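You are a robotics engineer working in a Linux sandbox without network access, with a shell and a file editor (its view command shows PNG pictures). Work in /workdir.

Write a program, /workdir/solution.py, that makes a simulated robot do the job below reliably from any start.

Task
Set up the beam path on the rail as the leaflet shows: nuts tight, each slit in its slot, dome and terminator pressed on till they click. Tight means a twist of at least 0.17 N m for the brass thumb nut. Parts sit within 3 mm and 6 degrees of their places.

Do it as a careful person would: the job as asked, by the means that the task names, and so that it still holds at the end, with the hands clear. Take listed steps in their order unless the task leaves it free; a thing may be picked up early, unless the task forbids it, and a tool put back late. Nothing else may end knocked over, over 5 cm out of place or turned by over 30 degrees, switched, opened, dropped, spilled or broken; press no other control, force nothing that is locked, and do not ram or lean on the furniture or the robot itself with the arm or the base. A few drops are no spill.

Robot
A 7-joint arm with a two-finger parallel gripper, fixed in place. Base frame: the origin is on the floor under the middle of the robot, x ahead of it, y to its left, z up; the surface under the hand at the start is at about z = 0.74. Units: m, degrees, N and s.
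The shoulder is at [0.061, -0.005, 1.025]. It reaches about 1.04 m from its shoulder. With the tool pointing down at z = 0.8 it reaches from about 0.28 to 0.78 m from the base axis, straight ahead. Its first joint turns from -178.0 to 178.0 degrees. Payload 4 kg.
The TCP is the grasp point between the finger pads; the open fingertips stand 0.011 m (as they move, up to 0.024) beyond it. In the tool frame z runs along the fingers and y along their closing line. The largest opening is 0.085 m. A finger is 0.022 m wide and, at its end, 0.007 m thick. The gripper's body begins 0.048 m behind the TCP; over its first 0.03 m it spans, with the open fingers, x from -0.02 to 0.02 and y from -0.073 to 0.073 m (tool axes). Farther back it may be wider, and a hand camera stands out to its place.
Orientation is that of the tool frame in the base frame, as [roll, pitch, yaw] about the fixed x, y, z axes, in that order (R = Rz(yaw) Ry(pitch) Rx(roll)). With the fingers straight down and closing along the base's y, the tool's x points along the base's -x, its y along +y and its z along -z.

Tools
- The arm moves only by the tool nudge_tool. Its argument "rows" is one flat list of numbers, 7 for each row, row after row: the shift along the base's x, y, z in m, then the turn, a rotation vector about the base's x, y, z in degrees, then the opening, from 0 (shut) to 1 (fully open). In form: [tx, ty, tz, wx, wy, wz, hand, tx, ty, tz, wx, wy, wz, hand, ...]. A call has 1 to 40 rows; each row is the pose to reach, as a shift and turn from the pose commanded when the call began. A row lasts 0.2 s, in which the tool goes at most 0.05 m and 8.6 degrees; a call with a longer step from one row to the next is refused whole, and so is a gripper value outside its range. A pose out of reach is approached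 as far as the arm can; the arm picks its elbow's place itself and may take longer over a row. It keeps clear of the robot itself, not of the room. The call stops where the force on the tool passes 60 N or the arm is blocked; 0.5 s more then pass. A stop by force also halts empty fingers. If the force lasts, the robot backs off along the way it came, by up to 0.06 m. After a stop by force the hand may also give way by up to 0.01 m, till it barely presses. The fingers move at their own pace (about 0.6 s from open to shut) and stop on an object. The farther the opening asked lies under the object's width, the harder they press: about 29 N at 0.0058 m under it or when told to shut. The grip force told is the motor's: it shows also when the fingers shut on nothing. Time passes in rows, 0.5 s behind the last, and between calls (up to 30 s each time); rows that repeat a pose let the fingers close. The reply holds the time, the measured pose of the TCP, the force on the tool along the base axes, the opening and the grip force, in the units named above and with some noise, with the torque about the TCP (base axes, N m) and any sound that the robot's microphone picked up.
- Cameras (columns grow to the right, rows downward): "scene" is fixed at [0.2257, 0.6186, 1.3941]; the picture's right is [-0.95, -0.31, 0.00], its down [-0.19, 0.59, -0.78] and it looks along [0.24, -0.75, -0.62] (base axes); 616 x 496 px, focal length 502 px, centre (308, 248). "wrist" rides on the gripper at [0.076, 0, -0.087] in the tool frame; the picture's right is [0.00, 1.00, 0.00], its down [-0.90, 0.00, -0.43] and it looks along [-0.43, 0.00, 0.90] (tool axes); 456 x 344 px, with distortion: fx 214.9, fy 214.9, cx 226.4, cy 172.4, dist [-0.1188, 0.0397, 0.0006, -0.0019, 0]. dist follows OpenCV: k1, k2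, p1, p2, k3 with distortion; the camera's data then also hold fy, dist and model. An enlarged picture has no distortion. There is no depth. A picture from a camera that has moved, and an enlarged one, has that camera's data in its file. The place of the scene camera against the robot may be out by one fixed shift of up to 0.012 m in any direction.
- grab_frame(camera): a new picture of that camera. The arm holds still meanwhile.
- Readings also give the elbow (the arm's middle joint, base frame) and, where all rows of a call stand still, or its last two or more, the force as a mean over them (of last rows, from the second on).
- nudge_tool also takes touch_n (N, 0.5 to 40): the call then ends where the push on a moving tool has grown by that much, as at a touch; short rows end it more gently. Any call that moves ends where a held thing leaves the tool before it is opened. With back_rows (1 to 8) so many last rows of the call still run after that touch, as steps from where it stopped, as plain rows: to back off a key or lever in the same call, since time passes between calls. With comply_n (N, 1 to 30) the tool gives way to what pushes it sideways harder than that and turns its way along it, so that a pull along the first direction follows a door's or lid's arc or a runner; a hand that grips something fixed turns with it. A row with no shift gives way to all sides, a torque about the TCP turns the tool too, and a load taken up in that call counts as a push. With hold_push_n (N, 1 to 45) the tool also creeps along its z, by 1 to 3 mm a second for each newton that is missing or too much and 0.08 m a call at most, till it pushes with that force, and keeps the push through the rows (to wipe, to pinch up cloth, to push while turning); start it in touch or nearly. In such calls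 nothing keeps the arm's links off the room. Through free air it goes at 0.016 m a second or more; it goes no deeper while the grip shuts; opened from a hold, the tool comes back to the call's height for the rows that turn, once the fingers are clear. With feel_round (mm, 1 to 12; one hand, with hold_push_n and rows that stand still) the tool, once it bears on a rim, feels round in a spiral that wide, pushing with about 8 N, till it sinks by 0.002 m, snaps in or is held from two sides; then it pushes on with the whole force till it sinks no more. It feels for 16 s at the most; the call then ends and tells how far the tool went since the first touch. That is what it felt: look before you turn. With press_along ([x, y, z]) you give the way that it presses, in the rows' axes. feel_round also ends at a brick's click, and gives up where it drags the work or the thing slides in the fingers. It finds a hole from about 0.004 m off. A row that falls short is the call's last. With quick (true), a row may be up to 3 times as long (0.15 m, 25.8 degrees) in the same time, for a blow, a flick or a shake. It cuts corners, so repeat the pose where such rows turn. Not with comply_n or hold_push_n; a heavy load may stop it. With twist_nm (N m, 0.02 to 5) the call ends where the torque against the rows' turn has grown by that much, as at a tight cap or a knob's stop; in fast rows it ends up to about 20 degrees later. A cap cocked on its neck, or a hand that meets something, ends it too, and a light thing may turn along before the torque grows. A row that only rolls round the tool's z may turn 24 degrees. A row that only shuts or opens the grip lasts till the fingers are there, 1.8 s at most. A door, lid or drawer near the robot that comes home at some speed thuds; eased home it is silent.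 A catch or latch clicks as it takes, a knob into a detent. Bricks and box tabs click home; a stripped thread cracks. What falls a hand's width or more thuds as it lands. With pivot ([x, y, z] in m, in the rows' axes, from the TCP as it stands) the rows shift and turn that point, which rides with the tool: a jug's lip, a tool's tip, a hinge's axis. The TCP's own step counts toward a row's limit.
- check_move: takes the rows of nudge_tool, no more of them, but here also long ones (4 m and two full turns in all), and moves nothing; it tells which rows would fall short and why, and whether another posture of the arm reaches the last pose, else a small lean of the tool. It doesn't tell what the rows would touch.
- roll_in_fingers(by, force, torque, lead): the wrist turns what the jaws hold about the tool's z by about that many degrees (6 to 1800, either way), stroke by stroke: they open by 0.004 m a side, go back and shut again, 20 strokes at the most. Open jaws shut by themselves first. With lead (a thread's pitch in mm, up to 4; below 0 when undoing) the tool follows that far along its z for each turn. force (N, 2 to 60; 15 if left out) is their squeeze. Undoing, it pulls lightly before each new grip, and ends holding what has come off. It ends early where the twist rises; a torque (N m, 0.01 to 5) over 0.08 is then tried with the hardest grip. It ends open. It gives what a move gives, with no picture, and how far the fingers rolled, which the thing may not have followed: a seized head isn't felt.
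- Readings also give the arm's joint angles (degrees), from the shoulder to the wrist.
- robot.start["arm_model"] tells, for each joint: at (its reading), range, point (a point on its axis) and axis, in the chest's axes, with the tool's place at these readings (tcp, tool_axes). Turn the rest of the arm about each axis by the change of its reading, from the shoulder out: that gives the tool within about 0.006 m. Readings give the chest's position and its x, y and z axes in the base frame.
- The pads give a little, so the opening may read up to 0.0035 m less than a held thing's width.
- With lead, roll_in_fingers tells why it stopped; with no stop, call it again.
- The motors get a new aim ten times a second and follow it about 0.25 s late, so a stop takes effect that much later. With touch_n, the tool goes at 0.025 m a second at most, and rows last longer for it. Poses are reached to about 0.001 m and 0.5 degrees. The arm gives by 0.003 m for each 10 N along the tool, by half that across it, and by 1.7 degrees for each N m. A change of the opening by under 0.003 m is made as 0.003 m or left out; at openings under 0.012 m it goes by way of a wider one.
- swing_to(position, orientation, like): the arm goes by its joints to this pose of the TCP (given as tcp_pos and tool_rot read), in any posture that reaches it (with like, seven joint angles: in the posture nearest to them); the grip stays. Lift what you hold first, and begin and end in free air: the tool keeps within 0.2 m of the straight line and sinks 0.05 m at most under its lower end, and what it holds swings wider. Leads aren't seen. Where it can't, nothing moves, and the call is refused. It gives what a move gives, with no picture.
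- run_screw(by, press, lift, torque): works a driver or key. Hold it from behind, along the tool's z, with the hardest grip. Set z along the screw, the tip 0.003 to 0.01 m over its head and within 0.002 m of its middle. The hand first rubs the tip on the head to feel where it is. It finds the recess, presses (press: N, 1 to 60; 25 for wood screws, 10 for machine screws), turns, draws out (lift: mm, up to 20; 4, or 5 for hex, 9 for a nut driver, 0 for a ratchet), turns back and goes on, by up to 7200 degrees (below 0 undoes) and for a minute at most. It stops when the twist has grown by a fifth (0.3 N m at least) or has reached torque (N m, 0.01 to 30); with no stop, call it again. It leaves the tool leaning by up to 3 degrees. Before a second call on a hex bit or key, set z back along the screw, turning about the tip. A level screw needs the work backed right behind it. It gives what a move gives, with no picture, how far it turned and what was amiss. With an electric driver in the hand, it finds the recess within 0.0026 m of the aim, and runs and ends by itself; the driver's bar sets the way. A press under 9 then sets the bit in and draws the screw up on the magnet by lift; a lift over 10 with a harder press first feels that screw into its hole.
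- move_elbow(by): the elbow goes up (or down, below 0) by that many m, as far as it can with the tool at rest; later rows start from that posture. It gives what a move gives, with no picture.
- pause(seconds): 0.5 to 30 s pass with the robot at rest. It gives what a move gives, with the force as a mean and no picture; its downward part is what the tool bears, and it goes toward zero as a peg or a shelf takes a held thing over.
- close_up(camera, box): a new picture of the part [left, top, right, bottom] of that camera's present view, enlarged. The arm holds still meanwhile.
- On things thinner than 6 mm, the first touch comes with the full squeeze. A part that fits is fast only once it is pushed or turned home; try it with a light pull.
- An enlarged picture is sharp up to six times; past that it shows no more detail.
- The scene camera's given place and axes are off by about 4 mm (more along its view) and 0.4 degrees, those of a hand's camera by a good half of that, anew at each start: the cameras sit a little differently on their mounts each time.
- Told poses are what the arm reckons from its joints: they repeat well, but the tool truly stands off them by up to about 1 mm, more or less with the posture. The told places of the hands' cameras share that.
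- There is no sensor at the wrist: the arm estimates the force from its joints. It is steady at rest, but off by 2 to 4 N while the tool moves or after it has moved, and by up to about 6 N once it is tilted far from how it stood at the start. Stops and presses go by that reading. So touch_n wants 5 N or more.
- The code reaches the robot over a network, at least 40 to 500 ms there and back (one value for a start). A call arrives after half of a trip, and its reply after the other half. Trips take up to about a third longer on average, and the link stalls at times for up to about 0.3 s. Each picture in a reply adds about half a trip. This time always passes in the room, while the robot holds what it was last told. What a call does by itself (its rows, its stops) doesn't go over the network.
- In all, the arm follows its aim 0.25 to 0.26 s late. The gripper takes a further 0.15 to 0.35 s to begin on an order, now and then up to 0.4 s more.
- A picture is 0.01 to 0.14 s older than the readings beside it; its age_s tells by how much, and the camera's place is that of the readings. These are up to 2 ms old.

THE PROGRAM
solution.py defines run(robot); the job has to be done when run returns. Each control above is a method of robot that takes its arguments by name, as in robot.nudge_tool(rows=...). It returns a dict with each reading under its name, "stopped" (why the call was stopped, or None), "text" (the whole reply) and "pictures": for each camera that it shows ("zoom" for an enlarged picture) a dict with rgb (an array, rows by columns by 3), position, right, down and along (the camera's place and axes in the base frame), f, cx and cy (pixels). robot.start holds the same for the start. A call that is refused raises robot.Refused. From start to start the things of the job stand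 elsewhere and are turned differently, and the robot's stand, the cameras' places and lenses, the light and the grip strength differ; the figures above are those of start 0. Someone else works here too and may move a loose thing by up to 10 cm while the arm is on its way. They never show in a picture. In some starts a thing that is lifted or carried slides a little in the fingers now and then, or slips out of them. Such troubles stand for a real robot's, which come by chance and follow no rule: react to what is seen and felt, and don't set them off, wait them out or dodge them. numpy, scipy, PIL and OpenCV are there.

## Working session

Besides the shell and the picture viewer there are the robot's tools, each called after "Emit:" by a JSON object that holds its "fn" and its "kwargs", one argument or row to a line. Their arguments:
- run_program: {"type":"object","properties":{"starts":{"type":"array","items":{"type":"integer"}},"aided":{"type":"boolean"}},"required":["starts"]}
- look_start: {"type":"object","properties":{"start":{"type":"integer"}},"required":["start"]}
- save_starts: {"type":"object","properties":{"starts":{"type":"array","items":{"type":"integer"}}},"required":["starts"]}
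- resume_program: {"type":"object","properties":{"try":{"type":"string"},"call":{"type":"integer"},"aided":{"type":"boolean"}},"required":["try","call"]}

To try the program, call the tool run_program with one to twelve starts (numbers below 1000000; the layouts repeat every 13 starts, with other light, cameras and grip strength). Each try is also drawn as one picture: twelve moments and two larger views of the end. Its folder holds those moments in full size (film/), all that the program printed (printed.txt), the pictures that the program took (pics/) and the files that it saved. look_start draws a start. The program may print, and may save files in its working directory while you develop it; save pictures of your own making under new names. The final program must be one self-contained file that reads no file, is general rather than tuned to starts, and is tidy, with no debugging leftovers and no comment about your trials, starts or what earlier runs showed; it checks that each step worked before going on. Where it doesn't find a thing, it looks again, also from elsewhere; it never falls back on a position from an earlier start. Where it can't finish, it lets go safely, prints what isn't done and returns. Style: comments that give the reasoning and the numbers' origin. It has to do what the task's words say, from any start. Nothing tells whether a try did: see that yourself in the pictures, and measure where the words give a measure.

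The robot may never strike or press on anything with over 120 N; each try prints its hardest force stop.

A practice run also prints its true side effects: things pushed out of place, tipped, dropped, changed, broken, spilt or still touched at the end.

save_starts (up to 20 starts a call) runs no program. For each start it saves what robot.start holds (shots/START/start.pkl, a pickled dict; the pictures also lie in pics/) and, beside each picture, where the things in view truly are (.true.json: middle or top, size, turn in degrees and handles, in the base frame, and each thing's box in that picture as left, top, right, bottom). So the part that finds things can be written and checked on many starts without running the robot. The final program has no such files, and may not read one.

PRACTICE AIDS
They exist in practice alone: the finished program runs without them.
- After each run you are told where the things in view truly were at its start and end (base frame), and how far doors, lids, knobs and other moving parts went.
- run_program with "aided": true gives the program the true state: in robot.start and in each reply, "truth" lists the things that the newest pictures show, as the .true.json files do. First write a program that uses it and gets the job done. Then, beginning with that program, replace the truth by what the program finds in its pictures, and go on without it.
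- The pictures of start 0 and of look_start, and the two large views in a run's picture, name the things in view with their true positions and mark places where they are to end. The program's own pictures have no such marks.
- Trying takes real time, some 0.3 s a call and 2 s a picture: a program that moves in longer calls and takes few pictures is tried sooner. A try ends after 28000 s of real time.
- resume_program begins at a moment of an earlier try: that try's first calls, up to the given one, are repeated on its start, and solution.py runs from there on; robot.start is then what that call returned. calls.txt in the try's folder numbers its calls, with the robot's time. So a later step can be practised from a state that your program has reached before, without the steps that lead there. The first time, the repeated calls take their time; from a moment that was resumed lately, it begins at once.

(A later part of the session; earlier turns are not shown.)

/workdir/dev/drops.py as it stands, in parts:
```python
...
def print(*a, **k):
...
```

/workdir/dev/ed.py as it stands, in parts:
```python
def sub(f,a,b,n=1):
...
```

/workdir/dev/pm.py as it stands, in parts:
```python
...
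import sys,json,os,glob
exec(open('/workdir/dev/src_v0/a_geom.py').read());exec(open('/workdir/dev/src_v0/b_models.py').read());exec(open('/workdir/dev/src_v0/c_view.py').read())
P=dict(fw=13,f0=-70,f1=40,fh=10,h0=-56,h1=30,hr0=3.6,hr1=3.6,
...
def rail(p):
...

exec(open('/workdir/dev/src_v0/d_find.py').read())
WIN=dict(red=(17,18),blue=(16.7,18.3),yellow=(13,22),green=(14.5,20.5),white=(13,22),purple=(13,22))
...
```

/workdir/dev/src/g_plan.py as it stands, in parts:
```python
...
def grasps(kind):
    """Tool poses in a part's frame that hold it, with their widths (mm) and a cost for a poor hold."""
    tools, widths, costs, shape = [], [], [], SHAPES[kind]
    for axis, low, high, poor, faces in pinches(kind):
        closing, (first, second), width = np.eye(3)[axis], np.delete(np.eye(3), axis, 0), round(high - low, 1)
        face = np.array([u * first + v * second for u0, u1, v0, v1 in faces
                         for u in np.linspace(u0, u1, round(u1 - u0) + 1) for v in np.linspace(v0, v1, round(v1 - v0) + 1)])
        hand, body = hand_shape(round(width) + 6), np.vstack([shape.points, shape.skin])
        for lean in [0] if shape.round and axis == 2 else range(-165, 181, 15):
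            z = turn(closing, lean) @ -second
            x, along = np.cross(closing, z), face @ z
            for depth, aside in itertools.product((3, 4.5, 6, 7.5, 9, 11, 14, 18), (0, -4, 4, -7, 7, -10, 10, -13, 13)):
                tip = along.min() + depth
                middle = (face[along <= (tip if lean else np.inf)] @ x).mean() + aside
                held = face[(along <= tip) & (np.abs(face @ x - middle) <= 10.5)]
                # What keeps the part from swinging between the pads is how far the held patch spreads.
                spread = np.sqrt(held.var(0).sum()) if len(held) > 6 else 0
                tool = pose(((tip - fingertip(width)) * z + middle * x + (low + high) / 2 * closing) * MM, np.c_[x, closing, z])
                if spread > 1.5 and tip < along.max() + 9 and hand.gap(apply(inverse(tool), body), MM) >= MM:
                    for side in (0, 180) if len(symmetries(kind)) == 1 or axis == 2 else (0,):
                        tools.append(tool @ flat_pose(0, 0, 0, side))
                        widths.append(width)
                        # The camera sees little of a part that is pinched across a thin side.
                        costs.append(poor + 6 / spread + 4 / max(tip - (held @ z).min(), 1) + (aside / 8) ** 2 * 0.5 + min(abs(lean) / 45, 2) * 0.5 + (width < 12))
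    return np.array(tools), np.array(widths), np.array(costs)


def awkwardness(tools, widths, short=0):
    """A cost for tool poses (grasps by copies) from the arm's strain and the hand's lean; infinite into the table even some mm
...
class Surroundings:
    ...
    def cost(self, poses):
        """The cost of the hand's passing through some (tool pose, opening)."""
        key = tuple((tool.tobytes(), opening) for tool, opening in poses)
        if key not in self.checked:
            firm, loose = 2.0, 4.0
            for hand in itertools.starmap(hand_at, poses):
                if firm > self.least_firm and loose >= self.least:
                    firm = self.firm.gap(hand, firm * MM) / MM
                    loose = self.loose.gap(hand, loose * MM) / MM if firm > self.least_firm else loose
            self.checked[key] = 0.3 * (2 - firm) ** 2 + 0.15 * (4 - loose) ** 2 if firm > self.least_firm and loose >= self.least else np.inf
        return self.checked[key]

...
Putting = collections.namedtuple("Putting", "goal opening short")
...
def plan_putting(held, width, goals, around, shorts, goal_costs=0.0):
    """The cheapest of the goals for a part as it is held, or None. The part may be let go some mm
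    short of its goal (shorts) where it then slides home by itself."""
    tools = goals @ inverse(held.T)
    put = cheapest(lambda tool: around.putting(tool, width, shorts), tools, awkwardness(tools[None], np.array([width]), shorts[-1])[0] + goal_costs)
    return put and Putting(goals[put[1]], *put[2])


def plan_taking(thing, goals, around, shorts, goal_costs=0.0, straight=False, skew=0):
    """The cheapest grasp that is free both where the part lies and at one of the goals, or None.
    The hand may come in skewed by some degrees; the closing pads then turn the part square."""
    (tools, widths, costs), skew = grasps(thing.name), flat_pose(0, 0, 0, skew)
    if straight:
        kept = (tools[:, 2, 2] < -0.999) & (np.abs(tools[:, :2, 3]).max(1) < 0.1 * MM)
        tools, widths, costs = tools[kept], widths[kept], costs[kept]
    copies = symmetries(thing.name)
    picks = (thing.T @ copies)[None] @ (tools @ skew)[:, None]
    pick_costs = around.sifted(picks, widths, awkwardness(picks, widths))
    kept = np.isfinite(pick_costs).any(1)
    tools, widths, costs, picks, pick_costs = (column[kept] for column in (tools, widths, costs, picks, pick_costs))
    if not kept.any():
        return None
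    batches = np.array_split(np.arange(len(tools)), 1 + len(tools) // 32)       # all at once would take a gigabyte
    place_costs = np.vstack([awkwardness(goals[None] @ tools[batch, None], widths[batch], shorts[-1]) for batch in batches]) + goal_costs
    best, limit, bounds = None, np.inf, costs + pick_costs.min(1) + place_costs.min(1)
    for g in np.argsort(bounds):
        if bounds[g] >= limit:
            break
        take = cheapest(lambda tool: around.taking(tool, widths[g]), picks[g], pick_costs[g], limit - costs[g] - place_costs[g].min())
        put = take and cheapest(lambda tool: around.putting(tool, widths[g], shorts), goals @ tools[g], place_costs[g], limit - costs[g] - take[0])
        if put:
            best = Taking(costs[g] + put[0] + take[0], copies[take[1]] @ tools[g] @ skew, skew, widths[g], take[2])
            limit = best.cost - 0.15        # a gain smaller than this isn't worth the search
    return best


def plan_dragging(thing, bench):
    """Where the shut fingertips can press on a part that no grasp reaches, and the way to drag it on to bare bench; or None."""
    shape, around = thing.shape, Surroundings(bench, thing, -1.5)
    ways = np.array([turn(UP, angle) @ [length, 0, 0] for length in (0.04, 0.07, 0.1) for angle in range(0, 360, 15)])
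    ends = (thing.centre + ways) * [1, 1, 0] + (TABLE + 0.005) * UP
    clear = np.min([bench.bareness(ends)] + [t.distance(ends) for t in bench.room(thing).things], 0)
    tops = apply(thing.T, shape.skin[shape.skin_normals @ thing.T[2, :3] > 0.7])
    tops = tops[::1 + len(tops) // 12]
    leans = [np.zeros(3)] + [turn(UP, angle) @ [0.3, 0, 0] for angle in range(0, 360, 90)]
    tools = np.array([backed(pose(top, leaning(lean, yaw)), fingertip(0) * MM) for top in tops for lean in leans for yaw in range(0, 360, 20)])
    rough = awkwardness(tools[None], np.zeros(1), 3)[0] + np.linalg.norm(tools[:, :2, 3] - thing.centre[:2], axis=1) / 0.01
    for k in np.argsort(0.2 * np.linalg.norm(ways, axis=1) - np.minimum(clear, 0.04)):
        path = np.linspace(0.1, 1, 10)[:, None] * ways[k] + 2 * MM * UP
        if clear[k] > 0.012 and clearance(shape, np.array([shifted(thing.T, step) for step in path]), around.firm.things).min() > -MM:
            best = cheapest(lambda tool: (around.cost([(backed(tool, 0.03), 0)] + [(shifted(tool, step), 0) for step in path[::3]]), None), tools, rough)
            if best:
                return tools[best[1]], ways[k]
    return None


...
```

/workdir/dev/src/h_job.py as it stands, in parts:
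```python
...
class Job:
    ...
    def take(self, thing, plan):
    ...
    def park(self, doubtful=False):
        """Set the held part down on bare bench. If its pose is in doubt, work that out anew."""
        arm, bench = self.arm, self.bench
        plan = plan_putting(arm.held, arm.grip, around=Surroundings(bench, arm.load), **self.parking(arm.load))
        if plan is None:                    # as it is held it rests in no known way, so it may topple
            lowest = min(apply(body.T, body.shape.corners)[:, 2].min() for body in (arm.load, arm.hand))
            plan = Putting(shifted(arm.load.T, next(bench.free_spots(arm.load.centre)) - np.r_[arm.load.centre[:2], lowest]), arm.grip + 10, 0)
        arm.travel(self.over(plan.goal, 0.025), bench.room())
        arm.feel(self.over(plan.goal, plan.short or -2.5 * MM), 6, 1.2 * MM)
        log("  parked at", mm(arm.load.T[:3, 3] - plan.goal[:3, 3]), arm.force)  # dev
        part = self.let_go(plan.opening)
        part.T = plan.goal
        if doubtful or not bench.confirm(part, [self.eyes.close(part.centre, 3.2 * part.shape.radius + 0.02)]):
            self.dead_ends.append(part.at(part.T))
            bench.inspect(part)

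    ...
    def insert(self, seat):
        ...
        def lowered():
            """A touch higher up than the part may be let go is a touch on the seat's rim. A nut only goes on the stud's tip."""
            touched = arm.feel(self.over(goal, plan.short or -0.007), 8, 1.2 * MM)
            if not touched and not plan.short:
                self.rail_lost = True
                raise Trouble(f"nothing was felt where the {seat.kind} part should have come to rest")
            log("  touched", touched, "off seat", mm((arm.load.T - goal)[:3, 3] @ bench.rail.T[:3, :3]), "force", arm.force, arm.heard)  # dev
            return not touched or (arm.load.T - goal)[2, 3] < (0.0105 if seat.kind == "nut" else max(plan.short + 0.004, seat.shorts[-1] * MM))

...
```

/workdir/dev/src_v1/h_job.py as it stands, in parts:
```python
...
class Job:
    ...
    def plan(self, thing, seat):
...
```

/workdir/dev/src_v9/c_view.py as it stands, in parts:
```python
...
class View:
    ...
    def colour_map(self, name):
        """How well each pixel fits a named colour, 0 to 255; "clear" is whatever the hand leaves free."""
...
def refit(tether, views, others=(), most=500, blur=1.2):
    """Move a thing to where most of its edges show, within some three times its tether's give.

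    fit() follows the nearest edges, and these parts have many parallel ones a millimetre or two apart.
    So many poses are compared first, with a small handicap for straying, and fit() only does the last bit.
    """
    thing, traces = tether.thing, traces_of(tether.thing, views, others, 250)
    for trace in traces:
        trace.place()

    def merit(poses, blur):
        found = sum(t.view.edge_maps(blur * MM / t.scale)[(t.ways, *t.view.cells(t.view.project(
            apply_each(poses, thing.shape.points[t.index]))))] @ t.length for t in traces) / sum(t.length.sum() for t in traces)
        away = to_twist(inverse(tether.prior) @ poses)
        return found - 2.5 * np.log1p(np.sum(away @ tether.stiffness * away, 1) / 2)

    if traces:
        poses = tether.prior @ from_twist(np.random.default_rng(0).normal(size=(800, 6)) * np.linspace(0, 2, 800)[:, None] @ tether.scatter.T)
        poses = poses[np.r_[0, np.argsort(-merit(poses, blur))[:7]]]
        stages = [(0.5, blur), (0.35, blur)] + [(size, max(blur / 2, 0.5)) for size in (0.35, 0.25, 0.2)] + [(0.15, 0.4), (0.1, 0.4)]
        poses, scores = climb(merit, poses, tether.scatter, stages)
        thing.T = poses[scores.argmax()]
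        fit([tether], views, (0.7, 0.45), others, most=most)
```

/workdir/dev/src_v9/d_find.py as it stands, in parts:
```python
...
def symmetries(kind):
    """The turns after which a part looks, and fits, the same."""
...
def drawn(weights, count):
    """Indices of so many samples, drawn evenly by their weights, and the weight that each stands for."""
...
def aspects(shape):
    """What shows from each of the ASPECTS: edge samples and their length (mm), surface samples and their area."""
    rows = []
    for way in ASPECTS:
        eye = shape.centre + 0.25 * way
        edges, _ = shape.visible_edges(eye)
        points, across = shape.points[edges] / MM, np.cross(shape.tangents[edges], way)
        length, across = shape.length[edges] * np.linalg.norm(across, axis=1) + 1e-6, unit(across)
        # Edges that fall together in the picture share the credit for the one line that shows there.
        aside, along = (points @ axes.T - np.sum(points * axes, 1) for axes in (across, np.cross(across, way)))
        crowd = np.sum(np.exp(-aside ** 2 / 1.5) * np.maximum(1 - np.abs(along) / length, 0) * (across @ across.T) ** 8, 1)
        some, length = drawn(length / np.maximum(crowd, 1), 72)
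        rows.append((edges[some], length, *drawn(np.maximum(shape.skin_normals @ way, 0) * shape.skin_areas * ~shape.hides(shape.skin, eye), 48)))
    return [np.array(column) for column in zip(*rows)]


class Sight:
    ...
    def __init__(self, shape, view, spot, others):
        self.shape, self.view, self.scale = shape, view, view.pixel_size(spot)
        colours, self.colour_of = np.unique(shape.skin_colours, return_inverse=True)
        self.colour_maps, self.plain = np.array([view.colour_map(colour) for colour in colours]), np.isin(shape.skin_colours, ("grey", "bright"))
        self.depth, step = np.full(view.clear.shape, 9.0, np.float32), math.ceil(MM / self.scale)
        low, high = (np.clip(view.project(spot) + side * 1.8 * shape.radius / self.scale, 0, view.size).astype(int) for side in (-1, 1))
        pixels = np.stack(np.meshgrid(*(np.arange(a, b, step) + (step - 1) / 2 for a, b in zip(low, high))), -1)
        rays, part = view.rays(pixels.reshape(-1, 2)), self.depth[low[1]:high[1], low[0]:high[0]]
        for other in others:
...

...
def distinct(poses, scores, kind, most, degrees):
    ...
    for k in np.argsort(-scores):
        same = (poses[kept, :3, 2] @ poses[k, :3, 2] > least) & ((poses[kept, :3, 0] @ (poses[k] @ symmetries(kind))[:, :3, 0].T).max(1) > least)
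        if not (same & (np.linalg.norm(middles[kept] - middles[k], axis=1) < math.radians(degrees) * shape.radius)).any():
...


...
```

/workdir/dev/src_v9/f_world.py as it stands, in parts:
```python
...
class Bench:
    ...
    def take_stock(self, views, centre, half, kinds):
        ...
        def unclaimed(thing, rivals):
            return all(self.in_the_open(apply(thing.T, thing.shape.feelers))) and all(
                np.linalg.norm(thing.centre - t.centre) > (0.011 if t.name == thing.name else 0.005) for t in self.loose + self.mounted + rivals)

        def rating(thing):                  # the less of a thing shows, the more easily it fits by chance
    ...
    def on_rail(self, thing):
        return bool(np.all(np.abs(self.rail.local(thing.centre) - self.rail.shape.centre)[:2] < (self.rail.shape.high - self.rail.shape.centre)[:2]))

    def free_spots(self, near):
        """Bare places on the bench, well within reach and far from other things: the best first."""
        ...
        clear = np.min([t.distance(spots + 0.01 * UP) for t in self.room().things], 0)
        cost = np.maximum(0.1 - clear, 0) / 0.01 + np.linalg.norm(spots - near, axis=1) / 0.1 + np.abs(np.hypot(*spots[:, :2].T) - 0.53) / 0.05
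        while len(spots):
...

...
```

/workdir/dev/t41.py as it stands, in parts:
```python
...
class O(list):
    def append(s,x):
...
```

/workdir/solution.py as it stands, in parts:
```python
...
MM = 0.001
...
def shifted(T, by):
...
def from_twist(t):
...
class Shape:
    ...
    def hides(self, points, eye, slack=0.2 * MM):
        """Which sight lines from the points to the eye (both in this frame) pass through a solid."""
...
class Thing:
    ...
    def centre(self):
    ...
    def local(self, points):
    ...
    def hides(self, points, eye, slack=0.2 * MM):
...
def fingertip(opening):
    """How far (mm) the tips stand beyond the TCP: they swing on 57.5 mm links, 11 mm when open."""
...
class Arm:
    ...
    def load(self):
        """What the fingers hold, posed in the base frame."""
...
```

```bash
cd /workdir && cp solution.py /tmp/before.py && cp -r dev/src dev/src_v10 && cat dev/ed.py && cat > /tmp/wrap.py <<'E'
exec(open('/workdir/dev/ed.py').read())
sub('c_view.py', "poses = tether.prior @ from_twist(np.random.default_rng(0).normal(size=(800, 6)) * np.linspace(0, 2, 800)[:, None] @ tether.scatter.T)",
 "poses = tether.prior @ from_twist(np.random.default_rng(0).normal(size=(800, 6)) * np.linspace(0, 2, 800)[:, None]\n                                          @ tether.scatter.T)")
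sub('d_find.py', "rows.append((edges[some], length, *drawn(np.maximum(shape.skin_normals @ way, 0) * shape.skin_areas * ~shape.hides(shape.skin, eye), 48)))",
 "rows.append((edges[some], length,\n                     *drawn(np.maximum(shape.skin_normals @ way, 0) * shape.skin_areas * ~shape.hides(shape.skin, eye), 48)))")
sub('d_find.py', """self.colour_maps, self.plain = np.array([view.colour_map(colour) for colour in colours]), np.isin(shape.skin_colours, ("grey", "bright"))""",
 """self.colour_maps = np.array([view.colour_map(colour) for colour in colours])\n        self.plain = np.isin(shape.skin_colours, ("grey", "bright"))""")
sub('d_find.py', "same = (poses[kept, :3, 2] @ poses[k, :3, 2] > least) & ((poses[kept, :3, 0] @ (poses[k] @ symmetries(kind))[:, :3, 0].T).max(1) > least)",
 "same = ((poses[kept, :3, 2] @ poses[k, :3, 2] > least)\n                & ((poses[kept, :3, 0] @ (poses[k] @ symmetries(kind))[:, :3, 0].T).max(1) > least))")
sub('f_world.py', "(0.011 if t.name == thing.name else 0.005) for t in self.loose + self.mounted + rivals)",
 "(0.011 if t.name == thing.name else 0.005)\n                for t in self.loose + self.mounted + rivals)")
sub('f_world.py', "return bool(np.all(np.abs(self.rail.local(thing.centre) - self.rail.shape.centre)[:2] < (self.rail.shape.high - self.rail.shape.centre)[:2]))",
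 "shape = self.rail.shape\n        return bool(np.all(np.abs(self.rail.local(thing.centre) - shape.centre)[:2] < (shape.high - shape.centre)[:2]))")
sub('f_world.py', "cost = np.maximum(0.1 - clear, 0) / 0.01 + np.linalg.norm(spots - near, axis=1) / 0.1 + np.abs(np.hypot(*spots[:, :2].T) - 0.53) / 0.05",
 "cost = (np.maximum(0.1 - clear, 0) / 0.01 + np.linalg.norm(spots - near, axis=1) / 0.1\n                + np.abs(np.hypot(*spots[:, :2].T) - 0.53) / 0.05)")
sub('g_plan.py', "+ (aside / 8) ** 2 * 0.5 + min(abs(lean) / 45, 2) * 0.5 + (width < 12))",
 "+ (aside / 8) ** 2 * 0.5\n                                     + min(abs(lean) / 45, 2) * 0.5 + (width < 12))")
sub('g_plan.py', "self.checked[key] = 0.3 * (2 - firm) ** 2 + 0.15 * (4 - loose) ** 2 if firm > self.least_firm and loose >= self.least else np.inf",
 "self.checked[key] = (0.3 * (2 - firm) ** 2 + 0.15 * (4 - loose) ** 2\n                                 if firm > self.least_firm and loose >= self.least else np.inf)")
sub('g_plan.py', "tools, awkwardness(tools[None], np.array([width]), shorts[-1])[0] + goal_costs)",
 "tools,\n                   awkwardness(tools[None], np.array([width]), shorts[-1])[0] + goal_costs)")
sub('g_plan.py', "shorts), goals @ tools[g], place_costs[g], limit - costs[g] - take[0])",
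 "shorts),\n                                goals @ tools[g], place_costs[g], limit - costs[g] - take[0])")
sub('g_plan.py', "fingertip(0) * MM) for top in tops for lean in leans for yaw in range(0, 360, 20)])",
 "fingertip(0) * MM)\n                      for top in tops for lean in leans for yaw in range(0, 360, 20)])")
sub('g_plan.py', "for step in path[::3]]), None), tools, rough)", "for step in path[::3]]), None),\n                            tools, rough)")
sub('h_job.py', "plan = Putting(shifted(arm.load.T, next(bench.free_spots(arm.load.centre)) - np.r_[arm.load.centre[:2], lowest]), arm.grip + 10, 0)",
 "way = next(bench.free_spots(arm.load.centre)) - np.r_[arm.load.centre[:2], lowest]\n            plan = Putting(shifted(arm.load.T, way), arm.grip + 10, 0)")
sub('h_job.py', """return not touched or (arm.load.T - goal)[2, 3] < (0.0105 if seat.kind == "nut" else max(plan.short + 0.004, seat.shorts[-1] * MM))""",
 """highest = 0.0105 if seat.kind == "nut" else max(plan.short + 0.004, seat.shorts[-1] * MM)\n            return not touched or (arm.load.T - goal)[2, 3] < highest""")
import re
p='/workdir/dev/src/f_world.py'; s=open(p).read(); assert 'refitted' not in s; open(p,'w').write(re.sub(r'\btrial\b','refitted',s))
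E
python3 /tmp/wrap.py && python3 dev/build.py final && python3 - <<'E'
import ast,difflib
a,b=(ast.unparse(ast.parse(open(f).read())).splitlines() for f in ('/tmp/before.py','/workdir/solution.py'))
for l in difflib.unified_diff(a,b,lineterm='',n=0):
    if l[0] in '+-': print(l[:190])
E
awk 'length>140' solution.py | wc -l
```

```text
def sub(f,a,b,n=1):
    f='/workdir/dev/src/'+f if '/' not in f else f
    s=open(f).read();assert s.count(a)>=1,(f,a);assert n==0 or s.count(a)==n,(f,a,s.count(a));open(f,'w').write(s.replace(a,b))
def between(f,a,b,new):
    """replace from the start of a up to (not including) b"""
    f='/workdir/dev/src/'+f if '/' not in f else f
    s=open(f).read();i=s.index(a);j=s.index(b,i+1) if b else len(s);open(f,'w').write(s[:i]+new+s[j:])
2639 lines
--- 
+++ 
-        self.colour_maps, self.plain = (np.array([view.colour_map(colour) for colour in colours]), np.isin(shape.skin_colours, ('grey', 'bright')))
+        self.colour_maps = np.array([view.colour_map(colour) for colour in colours])
+        self.plain = np.isin(shape.skin_colours, ('grey', 'bright'))
-        trial, others = (thing.at(thing.T), neighbours_of(thing, self.things()))
-        refit(Tether(trial, give if len(views) == 1 else 1.5, (1.5, 1.5, 3)), views, others)
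-        score = likeness(trial, views, others)
-        support, length = edge_support(trial, views, others, 0.45 * MM)
+        refitted, others = (thing.at(thing.T), neighbours_of(thing, self.things()))
+        refit(Tether(refitted, give if len(views) == 1 else 1.5, (1.5, 1.5, 3)), views, others)
+        score = likeness(refitted, views, others)
+        support, length = edge_support(refitted, views, others, 0.45 * MM)
-            thing.T = trial.T
+            thing.T = refitted.T
-        return bool(np.all(np.abs(self.rail.local(thing.centre) - self.rail.shape.centre)[:2] < (self.rail.shape.high - self.rail.shape.centre)[:2]))
+        shape = self.rail.shape
+        return bool(np.all(np.abs(self.rail.local(thing.centre) - shape.centre)[:2] < (shape.high - shape.centre)[:2]))
-            plan = Putting(shifted(arm.load.T, next(bench.free_spots(arm.load.centre)) - np.r_[arm.load.centre[:2], lowest]), arm.grip + 10, 0)
+            way = next(bench.free_spots(arm.load.centre)) - np.r_[arm.load.centre[:2], lowest]
+            plan = Putting(shifted(arm.load.T, way), arm.grip + 10, 0)
-            return not touched or (arm.load.T - goal)[2, 3] < (0.0105 if seat.kind == 'nut' else max(plan.short + 0.004, seat.shorts[-1] * MM))
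+            highest = 0.0105 if seat.kind == 'nut' else max(plan.short + 0.004, seat.shorts[-1] * MM)
+            return not touched or (arm.load.T - goal)[2, 3] < highest
0
```

```bash
cd /workdir && sed -n '/^# -* what lies where/,/^# -* planning grasps/p' /tmp/before.py 2>/dev/null | head -c 29900 || true
```

```text
# ------------------------------------------------------------------ what lies where

# In the order in which they are looked for: what is found first can't be mistaken for what follows.
LARGE = {"teal": 1, "silver": 1, "detector": 1, "stage": 1, "screen": 1}
SMALL = {"red": 1, "blue": 1, "green": 1, "purple": 1, "orange": 2, "powder": 1, "dome": 1, "yellow": 1, "nut": 4,
         "terminator": 1, "white": 1}
# Likeness: a right pose scores over 0.43 from close by; a right part in a wrong pose, 0.2 to 0.4.
SURE, LIKELY, POSSIBLE = 0.43, 0.36, 0.22
# The likeness that tells these from chance fits when seen from high up. The parts on the dark mat hide half of its colour.
LANDMARKS = {"rail": 0.46, "tray": 0.38, "mat": 0.22, "leaflet": 0.42}


class Bench:
    """What is known of the things on the bench, and the ways to look at them."""

    def __init__(self, arm):
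        self.arm, self.eyes = arm, Eyes(arm)
        self.rail = self.tray = self.mat = self.bare_table = None
        self.furniture, self.loose, self.mounted, self.last_seen = [], [], [], {}
        self.failed_grasps, self.phantoms = [], []      # tool poses; parts that were seen but not felt
        self.rail_support = 0.42                        # a right fit shows 0.5 to 0.95 of the rail's edges
        self.unsought = set()                           # the kinds that may have gone astray since the last search

    def things(self, *but):
        return [t for t in [self.rail, self.tray, self.mat] + self.mounted + self.loose if t not in but]

    def room(self, *but):
        return Room(self.things(*but) + self.furniture)

    def in_the_open(self, points):
        """Which points lie in no furniture, give or take its margin. The leaflet's drawings look much like the parts."""
        return np.min([np.ones(len(points))] + [thing.distance(points) for thing in self.furniture], 0) > -0.008

    def missing(self, kind):
        held = [self.arm.held] if self.arm.held else []
        return {**LARGE, **SMALL}[kind] - sum(t.name == kind for t in self.loose + self.mounted + held)

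    def forget(self, thing):
        self.last_seen[thing.name] = thing
        self.unsought.add(thing.name)
        for group in (self.loose, self.mounted):
            if thing in group:
                group.remove(thing)

    def last_poses(self, kind):
        return [self.last_seen[kind].T] if kind in self.last_seen else []

    def overview(self):
        """Sweep the camera high over the bench and find the large things; if one is missed, sweep back between the first stops."""
        arm, views = self.arm, []
        arm.start_afresh()
        for widest, share in ((90, 1), (105, 0.7)):
            for azimuth in np.arange(widest, -widest - 1, -30) * math.copysign(1, arm.tool[1, 3]):
                arm.line(lookout(azimuth), 0.04)
                arm.raise_elbow()
                views.append(self.eyes.wide())
            self.eyes.mount.table_colour = table_colour(views)
            maps, found = Maps(views, (-0.6, -1.05), (1.1, 1.05), 6 * MM), []
            table = ndimage.median_filter(maps.get("table", 0), 3) > 55
            # The bench top is its bare patches with the gaps between them closed; the floor beside it is as dark as the rail.
            maps.allowed = ndimage.distance_transform_edt(ndimage.distance_transform_edt(~table) * maps.step < 0.16) * maps.step > 0.16
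            for kind in LANDMARKS:
                found.append(find_upright(kind, maps, views, [TABLE + RAIL_HEIGHT * MM * (kind == "rail")], found)[0])
            if all(t.likeness > share * LANDMARKS[t.name] for t in found):
                self.rail, self.tray, self.mat, leaflet = found
                self.furniture = [Thing("easel", SHAPES["easel"], leaflet.T)]
                self.furniture += [Thing(kind, SHAPES[kind], self.tray.T) for kind in ("cart", "basket")]
                self.bare_table = np.dstack([maps.ground, ndimage.distance_transform_edt(table) * maps.step])[::3, ::3].reshape(-1, 4)
                return views
        raise Trouble("the rail, the two trays and the leaflet were not all found")

    def survey(self):
        """Find everything, and how the camera truly sits on the hand."""
        views = self.overview()
        places = sorted([(self.tray.centre, 0.22), (self.mat.centre, 0.17)], key=lambda p: np.linalg.norm(p[0] - self.arm.tool[:3, 3]))
        scans = [self.scan(*place) for place in places]
        views += scans[0] + scans[1]
        # Known to lie flat on the bench, these three fix the camera's height as well.
        for reaches in ((5, 4, 3, 2), (1.4, 1, 0.7, 0.5)):
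            fit([Tether(t, (8, 8, 0.05), (0.03, 0.03, 2)) for t in self.things()], views, reaches, mounts=[self.eyes.mount])
        for (centre, half), scan in sorted(zip(places, scans), key=lambda pair: pair[0][1]):
            self.take_stock(scan, centre, half + 0.05, SMALL if half > 0.2 else LARGE)
        self.settle_doubts([t for t in self.loose if t.name in SMALL], POSSIBLE)

    def scan(self, centre, half, points=()):
        """Enlarged pictures of a square of the bench, or only of some points in it, from three sides."""
        def tiles(size):                    # 35 mm of overlap: every part shows whole, or nearly, in one
            count = math.ceil((2 * half - 0.035) / (size - 0.035))
            return (np.arange(count) - (count - 1) / 2) * min(size - 0.035, 2 * half / count)

        width, views, room = min(0.24, 3 * half), [], self.room()
        for tool in self.eyes.stations(centre, 0.36 if half > 0.08 else 0.26, 3, room, self.furniture + [self.rail]):
            try:
                self.arm.travel(tool, room, WIDE_OPEN)
            except Trouble:
                continue
            views += ([self.eyes.close(point, 0.2) for point in points]
                      or [self.eyes.close(centre, width, across, down) for across in tiles(width) for down in tiles(0.754 * width)])
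        if len(by_station(views)) < 2:
            raise Trouble("a place on the bench can't be seen from two sides")
        return views

    def confirm(self, thing, views, give=(1.5, 1.5, 0.4)):
        """Refit a thing that should still rest where it was, and tell whether it does."""
        trial, others = thing.at(thing.T), neighbours_of(thing, self.things())
        refit(Tether(trial, give if len(views) == 1 else 1.5, (1.5, 1.5, 3)), views, others)
        score = likeness(trial, views, others)
        support, length = edge_support(trial, views, others, 0.45 * MM)     # metal seen at a slant loses its colour
        if score > 0.75 * min(thing.likeness, SURE) or support * length / (length + 30) > 0.62:
            thing.T = trial.T
            return True
        return False

    def bareness(self, points):
        """How far round some points the bench top was bare at first."""
        return self.bare_table[KDTree(self.bare_table[:, :2]).query(points[:, :2])[1], 3]

    def newly_covered(self, maps):
        """Up to two places where something unknown and large now hides bench top that was bare."""
        level = round(0.02 / maps.step)
        points = maps.ground.reshape(-1, 3) + level * maps.step * UP
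        bare = (self.bareness(points) > 0.01) & (np.min([t.distance(points) for t in self.room().things], 0) > 0.012)
        covered = (np.float32(maps.get("clear", level)) - maps.get("table", level)) * bare.reshape(maps.allowed.shape)
        covered, spots = ndimage.gaussian_filter(covered, 0.012 / maps.step).ravel(), []
        while covered.max() > 30 and len(spots) < 2:        # percent
            spots.append(points[covered.argmax()])
            covered *= np.linalg.norm(points - spots[-1], axis=1) > 0.06
        return spots

    def take_stock(self, views, centre, half, kinds):
        """Check the parts known to lie in a scanned square, and look in it for the missing ones."""
        def shown(thing):
            return [v for v in closest_views(views, thing.centre, thing.shape.radius) if v.shows(thing.centre, 0.01)]

        def unclaimed(thing, rivals):
            return all(self.in_the_open(apply(thing.T, thing.shape.feelers))) and all(
                np.linalg.norm(thing.centre - t.centre) > (0.011 if t.name == thing.name else 0.005) for t in self.loose + self.mounted + rivals)

        def rating(thing):                  # the less of a thing shows, the more easily it fits by chance
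            return thing.likeness * min(shares_shown(thing, views).sum() / 1.6, 1) ** 0.5 * unclaimed(thing, [])

        @functools.cache
        def by_outline(kind):
            hints = self.newly_covered(maps) if kind in LARGE else []
            return [find_by_outline(kind, maps, views, self.things(), self.last_poses(kind), hints, rating)]

        def candidates(kind):
            if kind in LARGE:
                return by_outline(kind)
            found, sure, spare = [], [], 5 if kind in ("white", "terminator") else 2        # their colours are common ones
            for spot in itertools.islice(votes.peaks(MARK.get(kind, kind), self.things() + self.furniture[:1]), 14):
                if len(sure) == self.missing(kind) or len(found) - len(sure) > spare:
                    break
                if all(t.distance(spot[None])[0] > 0.006 for t in sure + self.things() if t.name == kind):
                    thing = best_pose(kind, spot, views, self.things() + sure, self.last_poses(kind))
                    found += [thing] * unclaimed(thing, sure)
                    sure = [t for t in found if t.likeness > SURE + 0.05]
            return found

        def accept(found, least):
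            for thing in sorted(found, key=lambda t: -t.likeness):
                thing.likeness = likeness(thing, closest_views(views, thing.centre, 0.03), self.things())
                if self.missing(thing.name) and thing.likeness > least and unclaimed(thing, self.phantoms * (thing.likeness < SURE)):
                    self.loose.append(thing)
                    new.append(thing)

        for thing in list(self.loose):
            if len(shown(thing)) >= 2 and not self.confirm(thing, shown(thing)):
                self.forget(thing)
        low, high = np.r_[centre[:2] - half, TABLE + 0.003], np.r_[centre[:2] + half, TABLE + 0.11]
        maps, votes, new = Maps(views, low, high, 2.5 * MM), Votes(views, low, high), []
        maps.allowed = self.in_the_open(maps.ground.reshape(-1, 3)).reshape(maps.allowed.shape)
        # What is sure comes first. It then masks its own colours and excuses what it hides, and the rest compete.
        for kind in filter(self.missing, kinds):
            accept(candidates(kind), SURE + 0.05)
        for kind in filter(self.missing, kinds):        # its colour may be turned away, or lost against what it lies on
            accept(by_outline(kind), SURE + 0.05)
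        accept([thing for kind in filter(self.missing, kinds) for thing in candidates(kind)], POSSIBLE)
        for thing in new:
            near, others = closest_views(views, thing.centre, 0.03) or views, neighbours_of(thing, self.things())
            fit([Tether(thing, 1, 3)], near, (0.7, 0.45), others)
            thing.likeness = likeness(thing, near, others)
            if sum(shares_shown(thing, views) > 0.7) < 2:
                thing.likeness = min(thing.likeness, SURE - 0.05)       # what only one side shows may fit by chance
        return new

    def inspect(self, thing, anew=True):
        """Look at a part from close by, and work out its pose anew: at once, or if it is not as thought."""
        centre = thing.centre
        views = self.scan(centre, thing.shape.radius + 0.012)
        if anew:
            self.forget(thing)
        return self.take_stock(views, centre, thing.shape.radius + 0.03, [thing.name])

    def reconsider(self, thing, least):
        """Inspect a part, and drop it as a chance fit if it then stays under a likeness or can't be seen from close by.
        Gives what was dropped."""
        last_seen, poor = dict(self.last_seen), [thing]
        with contextlib.suppress(Trouble):
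            poor = [t for t in self.inspect(thing) if t.likeness < least]
        self.loose = [t for t in self.loose if t not in poor]
        self.last_seen.update(last_seen)
        return poor

    def settle_doubts(self, finds, least):
        for thing in finds:
            if thing in self.loose and thing.likeness < SURE:
                self.reconsider(thing, least)

    def hunt(self, kind, most=None):
        """Look for a missing part in at most so many places: round where it was last seen, then ever farther off,
        and last of all there once more, content with a poorer likeness. Tells whether it was found."""
        start = self.last_seen.get(kind, self.mat if kind in LARGE else self.tray).centre
        spots = self.bare_table[(self.bare_table[:, 3] > 0.02) & (np.hypot(*self.bare_table[:, :2].T) < 0.9), :3]
        spots, places = np.vstack([start, self.rail.centre, self.tray.centre, self.mat.centre, spots]), []
        while len(spots):
            places.append((spots[np.linalg.norm(spots - start, axis=1).argmin()], 0.15, LIKELY))
            spots = spots[np.linalg.norm((spots - places[-1][0])[:, :2], axis=1) > 0.16]
        places.insert(3, (start, 0.07, LIKELY))
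        wanted = self.missing(kind)
        for centre, half, least in (places + [(start, 0.15, POSSIBLE)])[:most]:
            centre = np.r_[centre[:2], TABLE + 0.03]
            with contextlib.suppress(Trouble):
                self.settle_doubts(self.take_stock(self.scan(centre, half), centre, half + 0.04, {**LARGE, **SMALL}), least)
            if self.missing(kind) < wanted:
                return True
        return False

    def catch_up(self):
        """Look nearby for whatever has gone astray, even if it isn't needed yet: it may lie in the way."""
        for kind in filter(self.missing, sorted(self.unsought)):
            self.hunt(kind, 4)
        self.unsought.clear()

    def on_rail(self, thing):
        return bool(np.all(np.abs(self.rail.local(thing.centre) - self.rail.shape.centre)[:2] < (self.rail.shape.high - self.rail.shape.centre)[:2]))

    def free_spots(self, near):
        """Bare places on the bench, well within reach and far from other things: the best first."""
        spots = self.bare_table[(self.bare_table[:, 3] > 0.045) & (np.abs(np.hypot(*self.bare_table[:, :2].T) - 0.53) < 0.17), :3]
        clear = np.min([t.distance(spots + 0.01 * UP) for t in self.room().things], 0)
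        cost = np.maximum(0.1 - clear, 0) / 0.01 + np.linalg.norm(spots - near, axis=1) / 0.1 + np.abs(np.hypot(*spots[:, :2].T) - 0.53) / 0.05
        while len(spots):
            spot = spots[cost.argmin()]
            yield spot
            far = np.linalg.norm(spots - spot, axis=1) > 0.1
            spots, cost = spots[far], cost[far]

    def assembly(self):
        """The rail and all that is mounted on it, as one thing."""
        return Thing("rail", Shape.joined([(t.shape, inverse(self.rail.T) @ t.T) for t in [self.rail] + self.mounted]), self.rail.T)

    def refit_rail(self, views, others=(), give=1.2):
        """Fit the assembly, and tell whether it was within some times the give (mm) of where it should be."""
        whole, others = self.assembly(), self.things(self.rail, *self.mounted) + list(others)
        # It lies flat on the bench; the room in height and tilt is for the arm's told pose, which errs with the posture.
        whole.T = flat_pose(*whole.T[:2, 3], TABLE + RAIL_HEIGHT * MM, heading(whole.T[:3, 0]))
        refit(Tether(whole, (give, give, 0.5), (0.12, 0.12, give / 3)), views, others, 900, give)
        # Its long sides would fit just as well after a shift along them.
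        support = min(edge_support(whole, views, others, 0.5 * MM, way)[0] for way in (None, whole.T[:3, 0]))
        if support > self.rail_support:
            self.move_rail(whole.T)
        return support > self.rail_support

    def find_rail(self):
        """Find the rail again after it was shifted."""
        centre, whole = self.rail.centre, self.assembly()
        views = self.scan(centre, 0.24)
        maps = Maps(views, centre[:2] - 0.2, centre[:2] + 0.2, 4 * MM)
        found = find_upright("rail", maps, views, [self.rail.T[2, 3]], self.loose, model=whole.shape)[0]
        if found.likeness > POSSIBLE:
            self.move_rail(found.T)
        self.refit_rail(views)
        if np.linalg.norm(self.rail.centre - centre) < 3 * MM:      # a false alarm: this camera shows fewer edges
            self.rail_support *= 0.75

    def move_rail(self, T):
        change = T @ inverse(self.rail.T)
        for thing in [self.rail] + self.mounted:
            thing.T = change @ thing.T


# ------------------------------------------------------------------ planning grasps
```

Emit:
{"fn": "run_program", "kwargs": {
  "starts": [46,47,48,49]
}}

```text
start 46: the program ran to its end; ended at 1698 s after 562 calls; force stops 0; side effects: none; picture: runs/034_start46/film.png
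truly, at the start (base frame, m): alignment rail middle [0.449, 0.438, 0.788], turned -41.0 degrees; silver slit holder middle [0.077, 0.606, 0.772], turned -47.0 degrees; sample stage middle [0.153, 0.537, 0.762], turned -47.0 degrees; teal slit holder middle [0.187, 0.708, 0.772], turned -47.0 degrees; strip detector middle [0.257, 0.632, 0.783], turned -47.0 degrees; brass scatter screen middle [0.18, 0.631, 0.774], turned -47.0 degrees; orange foil cassette middle [0.548, 0.198, 0.755], turned -136.0 degrees; red divergence slit middle [0.733, 0.231, 0.763], turned -52.0 degrees; yellow beam mask middle [0.763, 0.056, 0.744], turned -48.0 degrees; blue guard slit middle [0.631, 0.193, 0.774], turned -45.0 degrees; green receiving slit middle [0.589, -0.022, 0.771], turned -52.0 degrees; white beta filter middle [0.685, 0.228, 0.763], turned 157.0 degrees; purple attenuator middle [0.624, 0.119, 0.773], turned 122.0 degrees; orange foil cassette middle [0.722, 0.275, 0.763], turned 106.0 degrees; pink powder mount middle [0.555, 0.11, 0.755], turned -45.0 degrees; brass thumb nut middle [0.502, 0.132, 0.749], turned 85.0 degrees
truly, at the end (base frame, m): alignment rail middle [0.449, 0.438, 0.788], turned -40.0 degrees; silver slit holder middle [0.373, 0.507, 0.784], turned -40.0 degrees; sample stage middle [0.453, 0.45, 0.774], turned -41.0 degrees; teal slit holder middle [0.521, 0.381, 0.784], turned -41.0 degrees; strip detector middle [0.591, 0.321, 0.795], turned -40.0 degrees; brass scatter screen middle [0.469, 0.469, 0.794], turned -41.0 degrees; orange foil cassette middle [0.555, 0.37, 0.803], turned 140.0 degrees; red divergence slit middle [0.376, 0.524, 0.803], turned 140.0 degrees; yellow beam mask middle [0.394, 0.508, 0.803], turned 140.0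 degrees; blue guard slit middle [0.412, 0.494, 0.803], turned 140.0 degrees; green receiving slit middle [0.501, 0.417, 0.803], turned -41.0 degrees; white beta filter middle [0.519, 0.402, 0.803], turned 138.0 degrees; purple attenuator middle [0.537, 0.387, 0.803], turned 139.0 degrees; orange foil cassette middle [0.357, 0.54, 0.803], turned 140.0 degrees; pink powder mount middle [0.456, 0.455, 0.791], turned -102.0 degrees; brass thumb nut middle [0.56, 0.29, 0.775], turned 93.0 degrees
The beam path is set up.

start 47: the program ran to its end; ended at 1977 s after 590 calls; force stops 0; side effects: none; picture: runs/034_start47/film.png
truly, at the start (base frame, m): alignment rail middle [0.677, -0.108, 0.788], turned -89.0 degrees; silver slit holder middle [0.524, 0.276, 0.772], turned -90.0 degrees; sample stage middle [0.533, 0.173, 0.762], turned -90.0 degrees; teal slit holder middle [0.674, 0.275, 0.772], turned -90.0 degrees; strip detector middle [0.674, 0.171, 0.783], turned -90.0 degrees; brass scatter screen middle [0.617, 0.224, 0.774], turned -90.0 degrees; orange foil cassette middle [0.579, -0.337, 0.755], turned 156.0 degrees; red divergence slit middle [0.638, -0.372, 0.771], turned 87.0 degrees; yellow beam mask middle [0.496, -0.527, 0.771], turned -100.0 degrees; blue guard slit middle [0.743, -0.442, 0.763], turned 71.0 degrees; green receiving slit middle [0.591, -0.601, 0.744], turned -90.0 degrees; white beta filter middle [0.709, -0.45, 0.763], turned 179.0 degrees; purple attenuator middle [0.672, -0.498, 0.763], turned 167.0 degrees; orange foil cassette middle [0.577, -0.45, 0.774], turned -90.0 degrees; pink powder mount middle [0.52, -0.415, 0.755], turned -90.0 degrees; brass thumb nut middle [0.454, -0.378, 0.755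], turned 90.0 degrees
truly, at the end (base frame, m): alignment rail middle [0.677, -0.108, 0.788], turned -89.0 degrees; silver slit holder middle [0.679, -0.005, 0.784], turned -89.0 degrees; sample stage middle [0.689, -0.102, 0.774], turned -89.0 degrees; teal slit holder middle [0.681, -0.199, 0.784], turned -89.0 degrees; strip detector middle [0.682, -0.292, 0.795], turned -89.0 degrees; brass scatter screen middle [0.714, -0.102, 0.794], turned -89.0 degrees; orange foil cassette middle [0.697, -0.233, 0.803], turned -89.0 degrees; red divergence slit middle [0.694, 0.004, 0.803], turned 91.0 degrees; yellow beam mask middle [0.695, -0.019, 0.803], turned -89.0 degrees; blue guard slit middle [0.694, -0.043, 0.803], turned 91.0 degrees; green receiving slit middle [0.696, -0.161, 0.803], turned -89.0 degrees; white beta filter middle [0.696, -0.184, 0.803], turned 90.0 degrees; purple attenuator middle [0.697, -0.207, 0.803], turned 91.0 degrees; orange foil cassette middle [0.694, 0.029, 0.803], turned -90.0 degrees; pink powder mount middle [0.694, -0.102, 0.791], turned -131.0 degrees; brass thumb nut middle [0.638, -0.2, 0.775], turned 114.0 degrees
The beam path is set up.

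start 48: the program ran to its end; ended at 2333 s after 766 calls; force stops 0; side effects: none; picture: runs/034_start48/film.png
truly, at the start (base frame, m): alignment rail middle [0.54, -0.17, 0.788], turned -90.0 degrees; silver slit holder middle [0.45, 0.221, 0.772], turned -93.0 degrees; sample stage middle [0.453, 0.117, 0.762], turned -93.0 degrees; teal slit holder middle [0.599, 0.212, 0.772], turned -93.0 degrees; strip detector middle [0.594, 0.109, 0.783], turned -93.0 degrees; brass scatter screen middle [0.539, 0.164, 0.774], turned -93.0 degrees; orange foil cassette middle [0.591, -0.524, 0.763], turned -6.0 degrees; red divergence slit middle [0.555, -0.475, 0.77], turned 0.0 degrees; yellow beam mask middle [0.533, -0.58, 0.774], turned -90.0 degrees; blue guard slit middle [0.521, -0.405, 0.766], turned -180.0 degrees; green receiving slit middle [0.367, -0.488, 0.771], turned -8.0 degrees; white beta filter middle [0.623, -0.482, 0.763], turned -99.0 degrees; purple attenuator middle [0.566, -0.414, 0.763], turned 83.0 degrees; orange foil cassette middle [0.477, -0.5, 0.774], turned -90.0 degrees; pink powder mount middle [0.359, -0.271, 0.747], turned 127.0 degrees; brass thumb nut middle [0.331, -0.468, 0.749], turned -137.0 degrees
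truly, at the end (base frame, m): alignment rail middle [0.54, -0.171, 0.788], turned -90.0 degrees; silver slit holder middle [0.542, -0.068, 0.784], turned -90.0 degrees; sample stage middle [0.551, -0.165, 0.774], turned -90.0 degrees; teal slit holder middle [0.543, -0.263, 0.784], turned -90.0 degrees; strip detector middle [0.542, -0.355, 0.795], turned -90.0 degrees; brass scatter screen middle [0.576, -0.165, 0.794], turned -90.0 degrees; orange foil cassette middle [0.558, -0.296, 0.803], turned -90.0 degrees; red divergence slit middle [0.557, -0.059, 0.803], turned -90.0 degrees; yellow beam mask middle [0.558, -0.083, 0.803], turned -90.0 degrees; blue guard slit middle [0.558, -0.107, 0.803], turned 90.0 degrees; green receiving slit middle [0.558, -0.224, 0.803], turned -90.0 degrees; white beta filter middle [0.558, -0.247, 0.803], turned -91.0 degrees; purple attenuator middle [0.558, -0.271, 0.803], turned 90.0 degrees; orange foil cassette middle [0.557, -0.035, 0.803], turned -90.0 degrees; pink powder mount middle [0.558, -0.165, 0.791], turned 144.0 degrees; brass thumb nut middle [0.499, -0.352, 0.775], turned -121.0 degrees
Trying again: the detector part is not as it was.
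Trying again: the nut part slipped out of the fingers.
Trying again: the red part slipped out of the fingers.
Trying again: there is no way to take the red part.
Trying again: there is no way to take the red part.
The beam path is set up.

start 49: the program ran to its end; ended at 1779 s after 604 calls; force stops 0; side effects: none; picture: runs/034_start49/film.png
truly, at the start (base frame, m): alignment rail middle [0.504, -0.112, 0.788], turned -92.0 degrees; silver slit holder middle [0.394, 0.271, 0.772], turned -93.0 degrees; sample stage middle [0.398, 0.168, 0.762], turned -93.0 degrees; teal slit holder middle [0.544, 0.264, 0.772], turned -93.0 degrees; strip detector middle [0.539, 0.16, 0.783], turned -93.0 degrees; brass scatter screen middle [0.484, 0.215, 0.774], turned -93.0 degrees; orange foil cassette middle [0.501, -0.348, 0.763], turned 88.0 degrees; red divergence slit middle [0.536, -0.403, 0.763], turned -84.0 degrees; yellow beam mask middle [0.451, -0.567, 0.771], turned -11.0 degrees; blue guard slit middle [0.577, -0.492, 0.763], turned -68.0 degrees; green receiving slit middle [0.329, -0.328, 0.744], turned 114.0 degrees; white beta filter middle [0.525, -0.488, 0.763], turned 24.0 degrees; purple attenuator middle [0.58, -0.418, 0.763], turned -171.0 degrees; orange foil cassette middle [0.427, -0.45, 0.774], turned -90.0 degrees; pink powder mount middle [0.382, -0.398, 0.755], turned -1.0 degrees; brass thumb nut middle [0.277, -0.487, 0.747], turned 69.0 degrees
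truly, at the end (base frame, m): alignment rail middle [0.504, -0.112, 0.788], turned -92.0 degrees; silver slit holder middle [0.511, -0.01, 0.784], turned -92.0 degrees; sample stage middle [0.516, -0.107, 0.774], turned -92.0 degrees; teal slit holder middle [0.503, -0.203, 0.784], turned -92.0 degrees; strip detector middle [0.499, -0.296, 0.795], turned -92.0 degrees; brass scatter screen middle [0.541, -0.108, 0.794], turned -92.0 degrees; orange foil cassette middle [0.517, -0.238, 0.803], turned -93.0 degrees; red divergence slit middle [0.526, -0.002, 0.803], turned 88.0 degrees; yellow beam mask middle [0.525, -0.025, 0.803], turned -92.0 degrees; blue guard slit middle [0.525, -0.049, 0.803], turned -92.0 degrees; green receiving slit middle [0.52, -0.165, 0.803], turned -92.0 degrees; white beta filter middle [0.519, -0.189, 0.803], turned 87.0 degrees; purple attenuator middle [0.518, -0.212, 0.803], turned 88.0 degrees; orange foil cassette middle [0.527, 0.024, 0.803], turned -93.0 degrees; pink powder mount middle [0.522, -0.107, 0.791], turned 76.0 degrees; brass thumb nut middle [0.464, -0.105, 0.775], turned 5.0 degrees
Trying again: the orange part has shifted.
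Trying again: the dome part is not as it was.
The beam path is set up.
```

```bash
cd /workdir && ls runs/034_start48 && ls runs/034_start48/film && ls runs/034_start48/pics | tail -8 && head -5 runs/034_start48/calls.txt | cut -c1-250 && grep -n -i "roll_in\|snap\|click\|thud" runs/034_start48/calls.txt | cut -c1-220 | head -30; md5sum solution.py; cat dev/mont.py
```

```text
calls.txt
film
film.png
pics
printed.txt
solution.py
00_0s.png
01_52s.png
02_143s.png
03_250s.png
04_350s.png
05_564s.png
06_780s.png
07_1231s.png
08_1450s.png
09_1700s.png
10_2090s.png
11_2333s.png
821_zoom.json
821_zoom.png
822_zoom.json
822_zoom.png
823_zoom.json
823_zoom.png
824_zoom.json
824_zoom.png
1 3.0 s nudge_tool
2 5.5 s nudge_tool
3 11.9 s swing_to
4 15.5 s nudge_tool
5 16.0 s grab_frame
212:212 616.3 s roll_in_fingers
285:285 881.4 s roll_in_fingers
334:334 1100.7 s roll_in_fingers
386:386 1377.6 s roll_in_fingers
390:390 1397.9 s roll_in_fingers
28066e705f621ebd4906a136c4b82b00  solution.py
import sys,cv2,numpy as np
# usage: mont.py out cols scale files...
out,cols,sc=sys.argv[1],int(sys.argv[2]),float(sys.argv[3])
ims=[cv2.imread(f) for f in sys.argv[4:]]
ims=[cv2.resize(i,None,fx=sc,fy=sc,interpolation=cv2.INTER_CUBIC if sc>1 else cv2.INTER_AREA) for i in ims]
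h=max(i.shape[0] for i in ims);w=max(i.shape[1] for i in ims)
rows=(len(ims)+cols-1)//cols
M=np.zeros((rows*h,cols*w,3),np.uint8)
for k,i in enumerate(ims):
    M[k//cols*h:k//cols*h+i.shape[0],k%cols*w:k%cols*w+i.shape[1]]=i
    cv2.putText(M,sys.argv[4+k].split('/')[-1][:-4],(k%cols*w+3,k//cols*h+12),0,0.4,(0,255,255),1)
cv2.imwrite(out,M)
```

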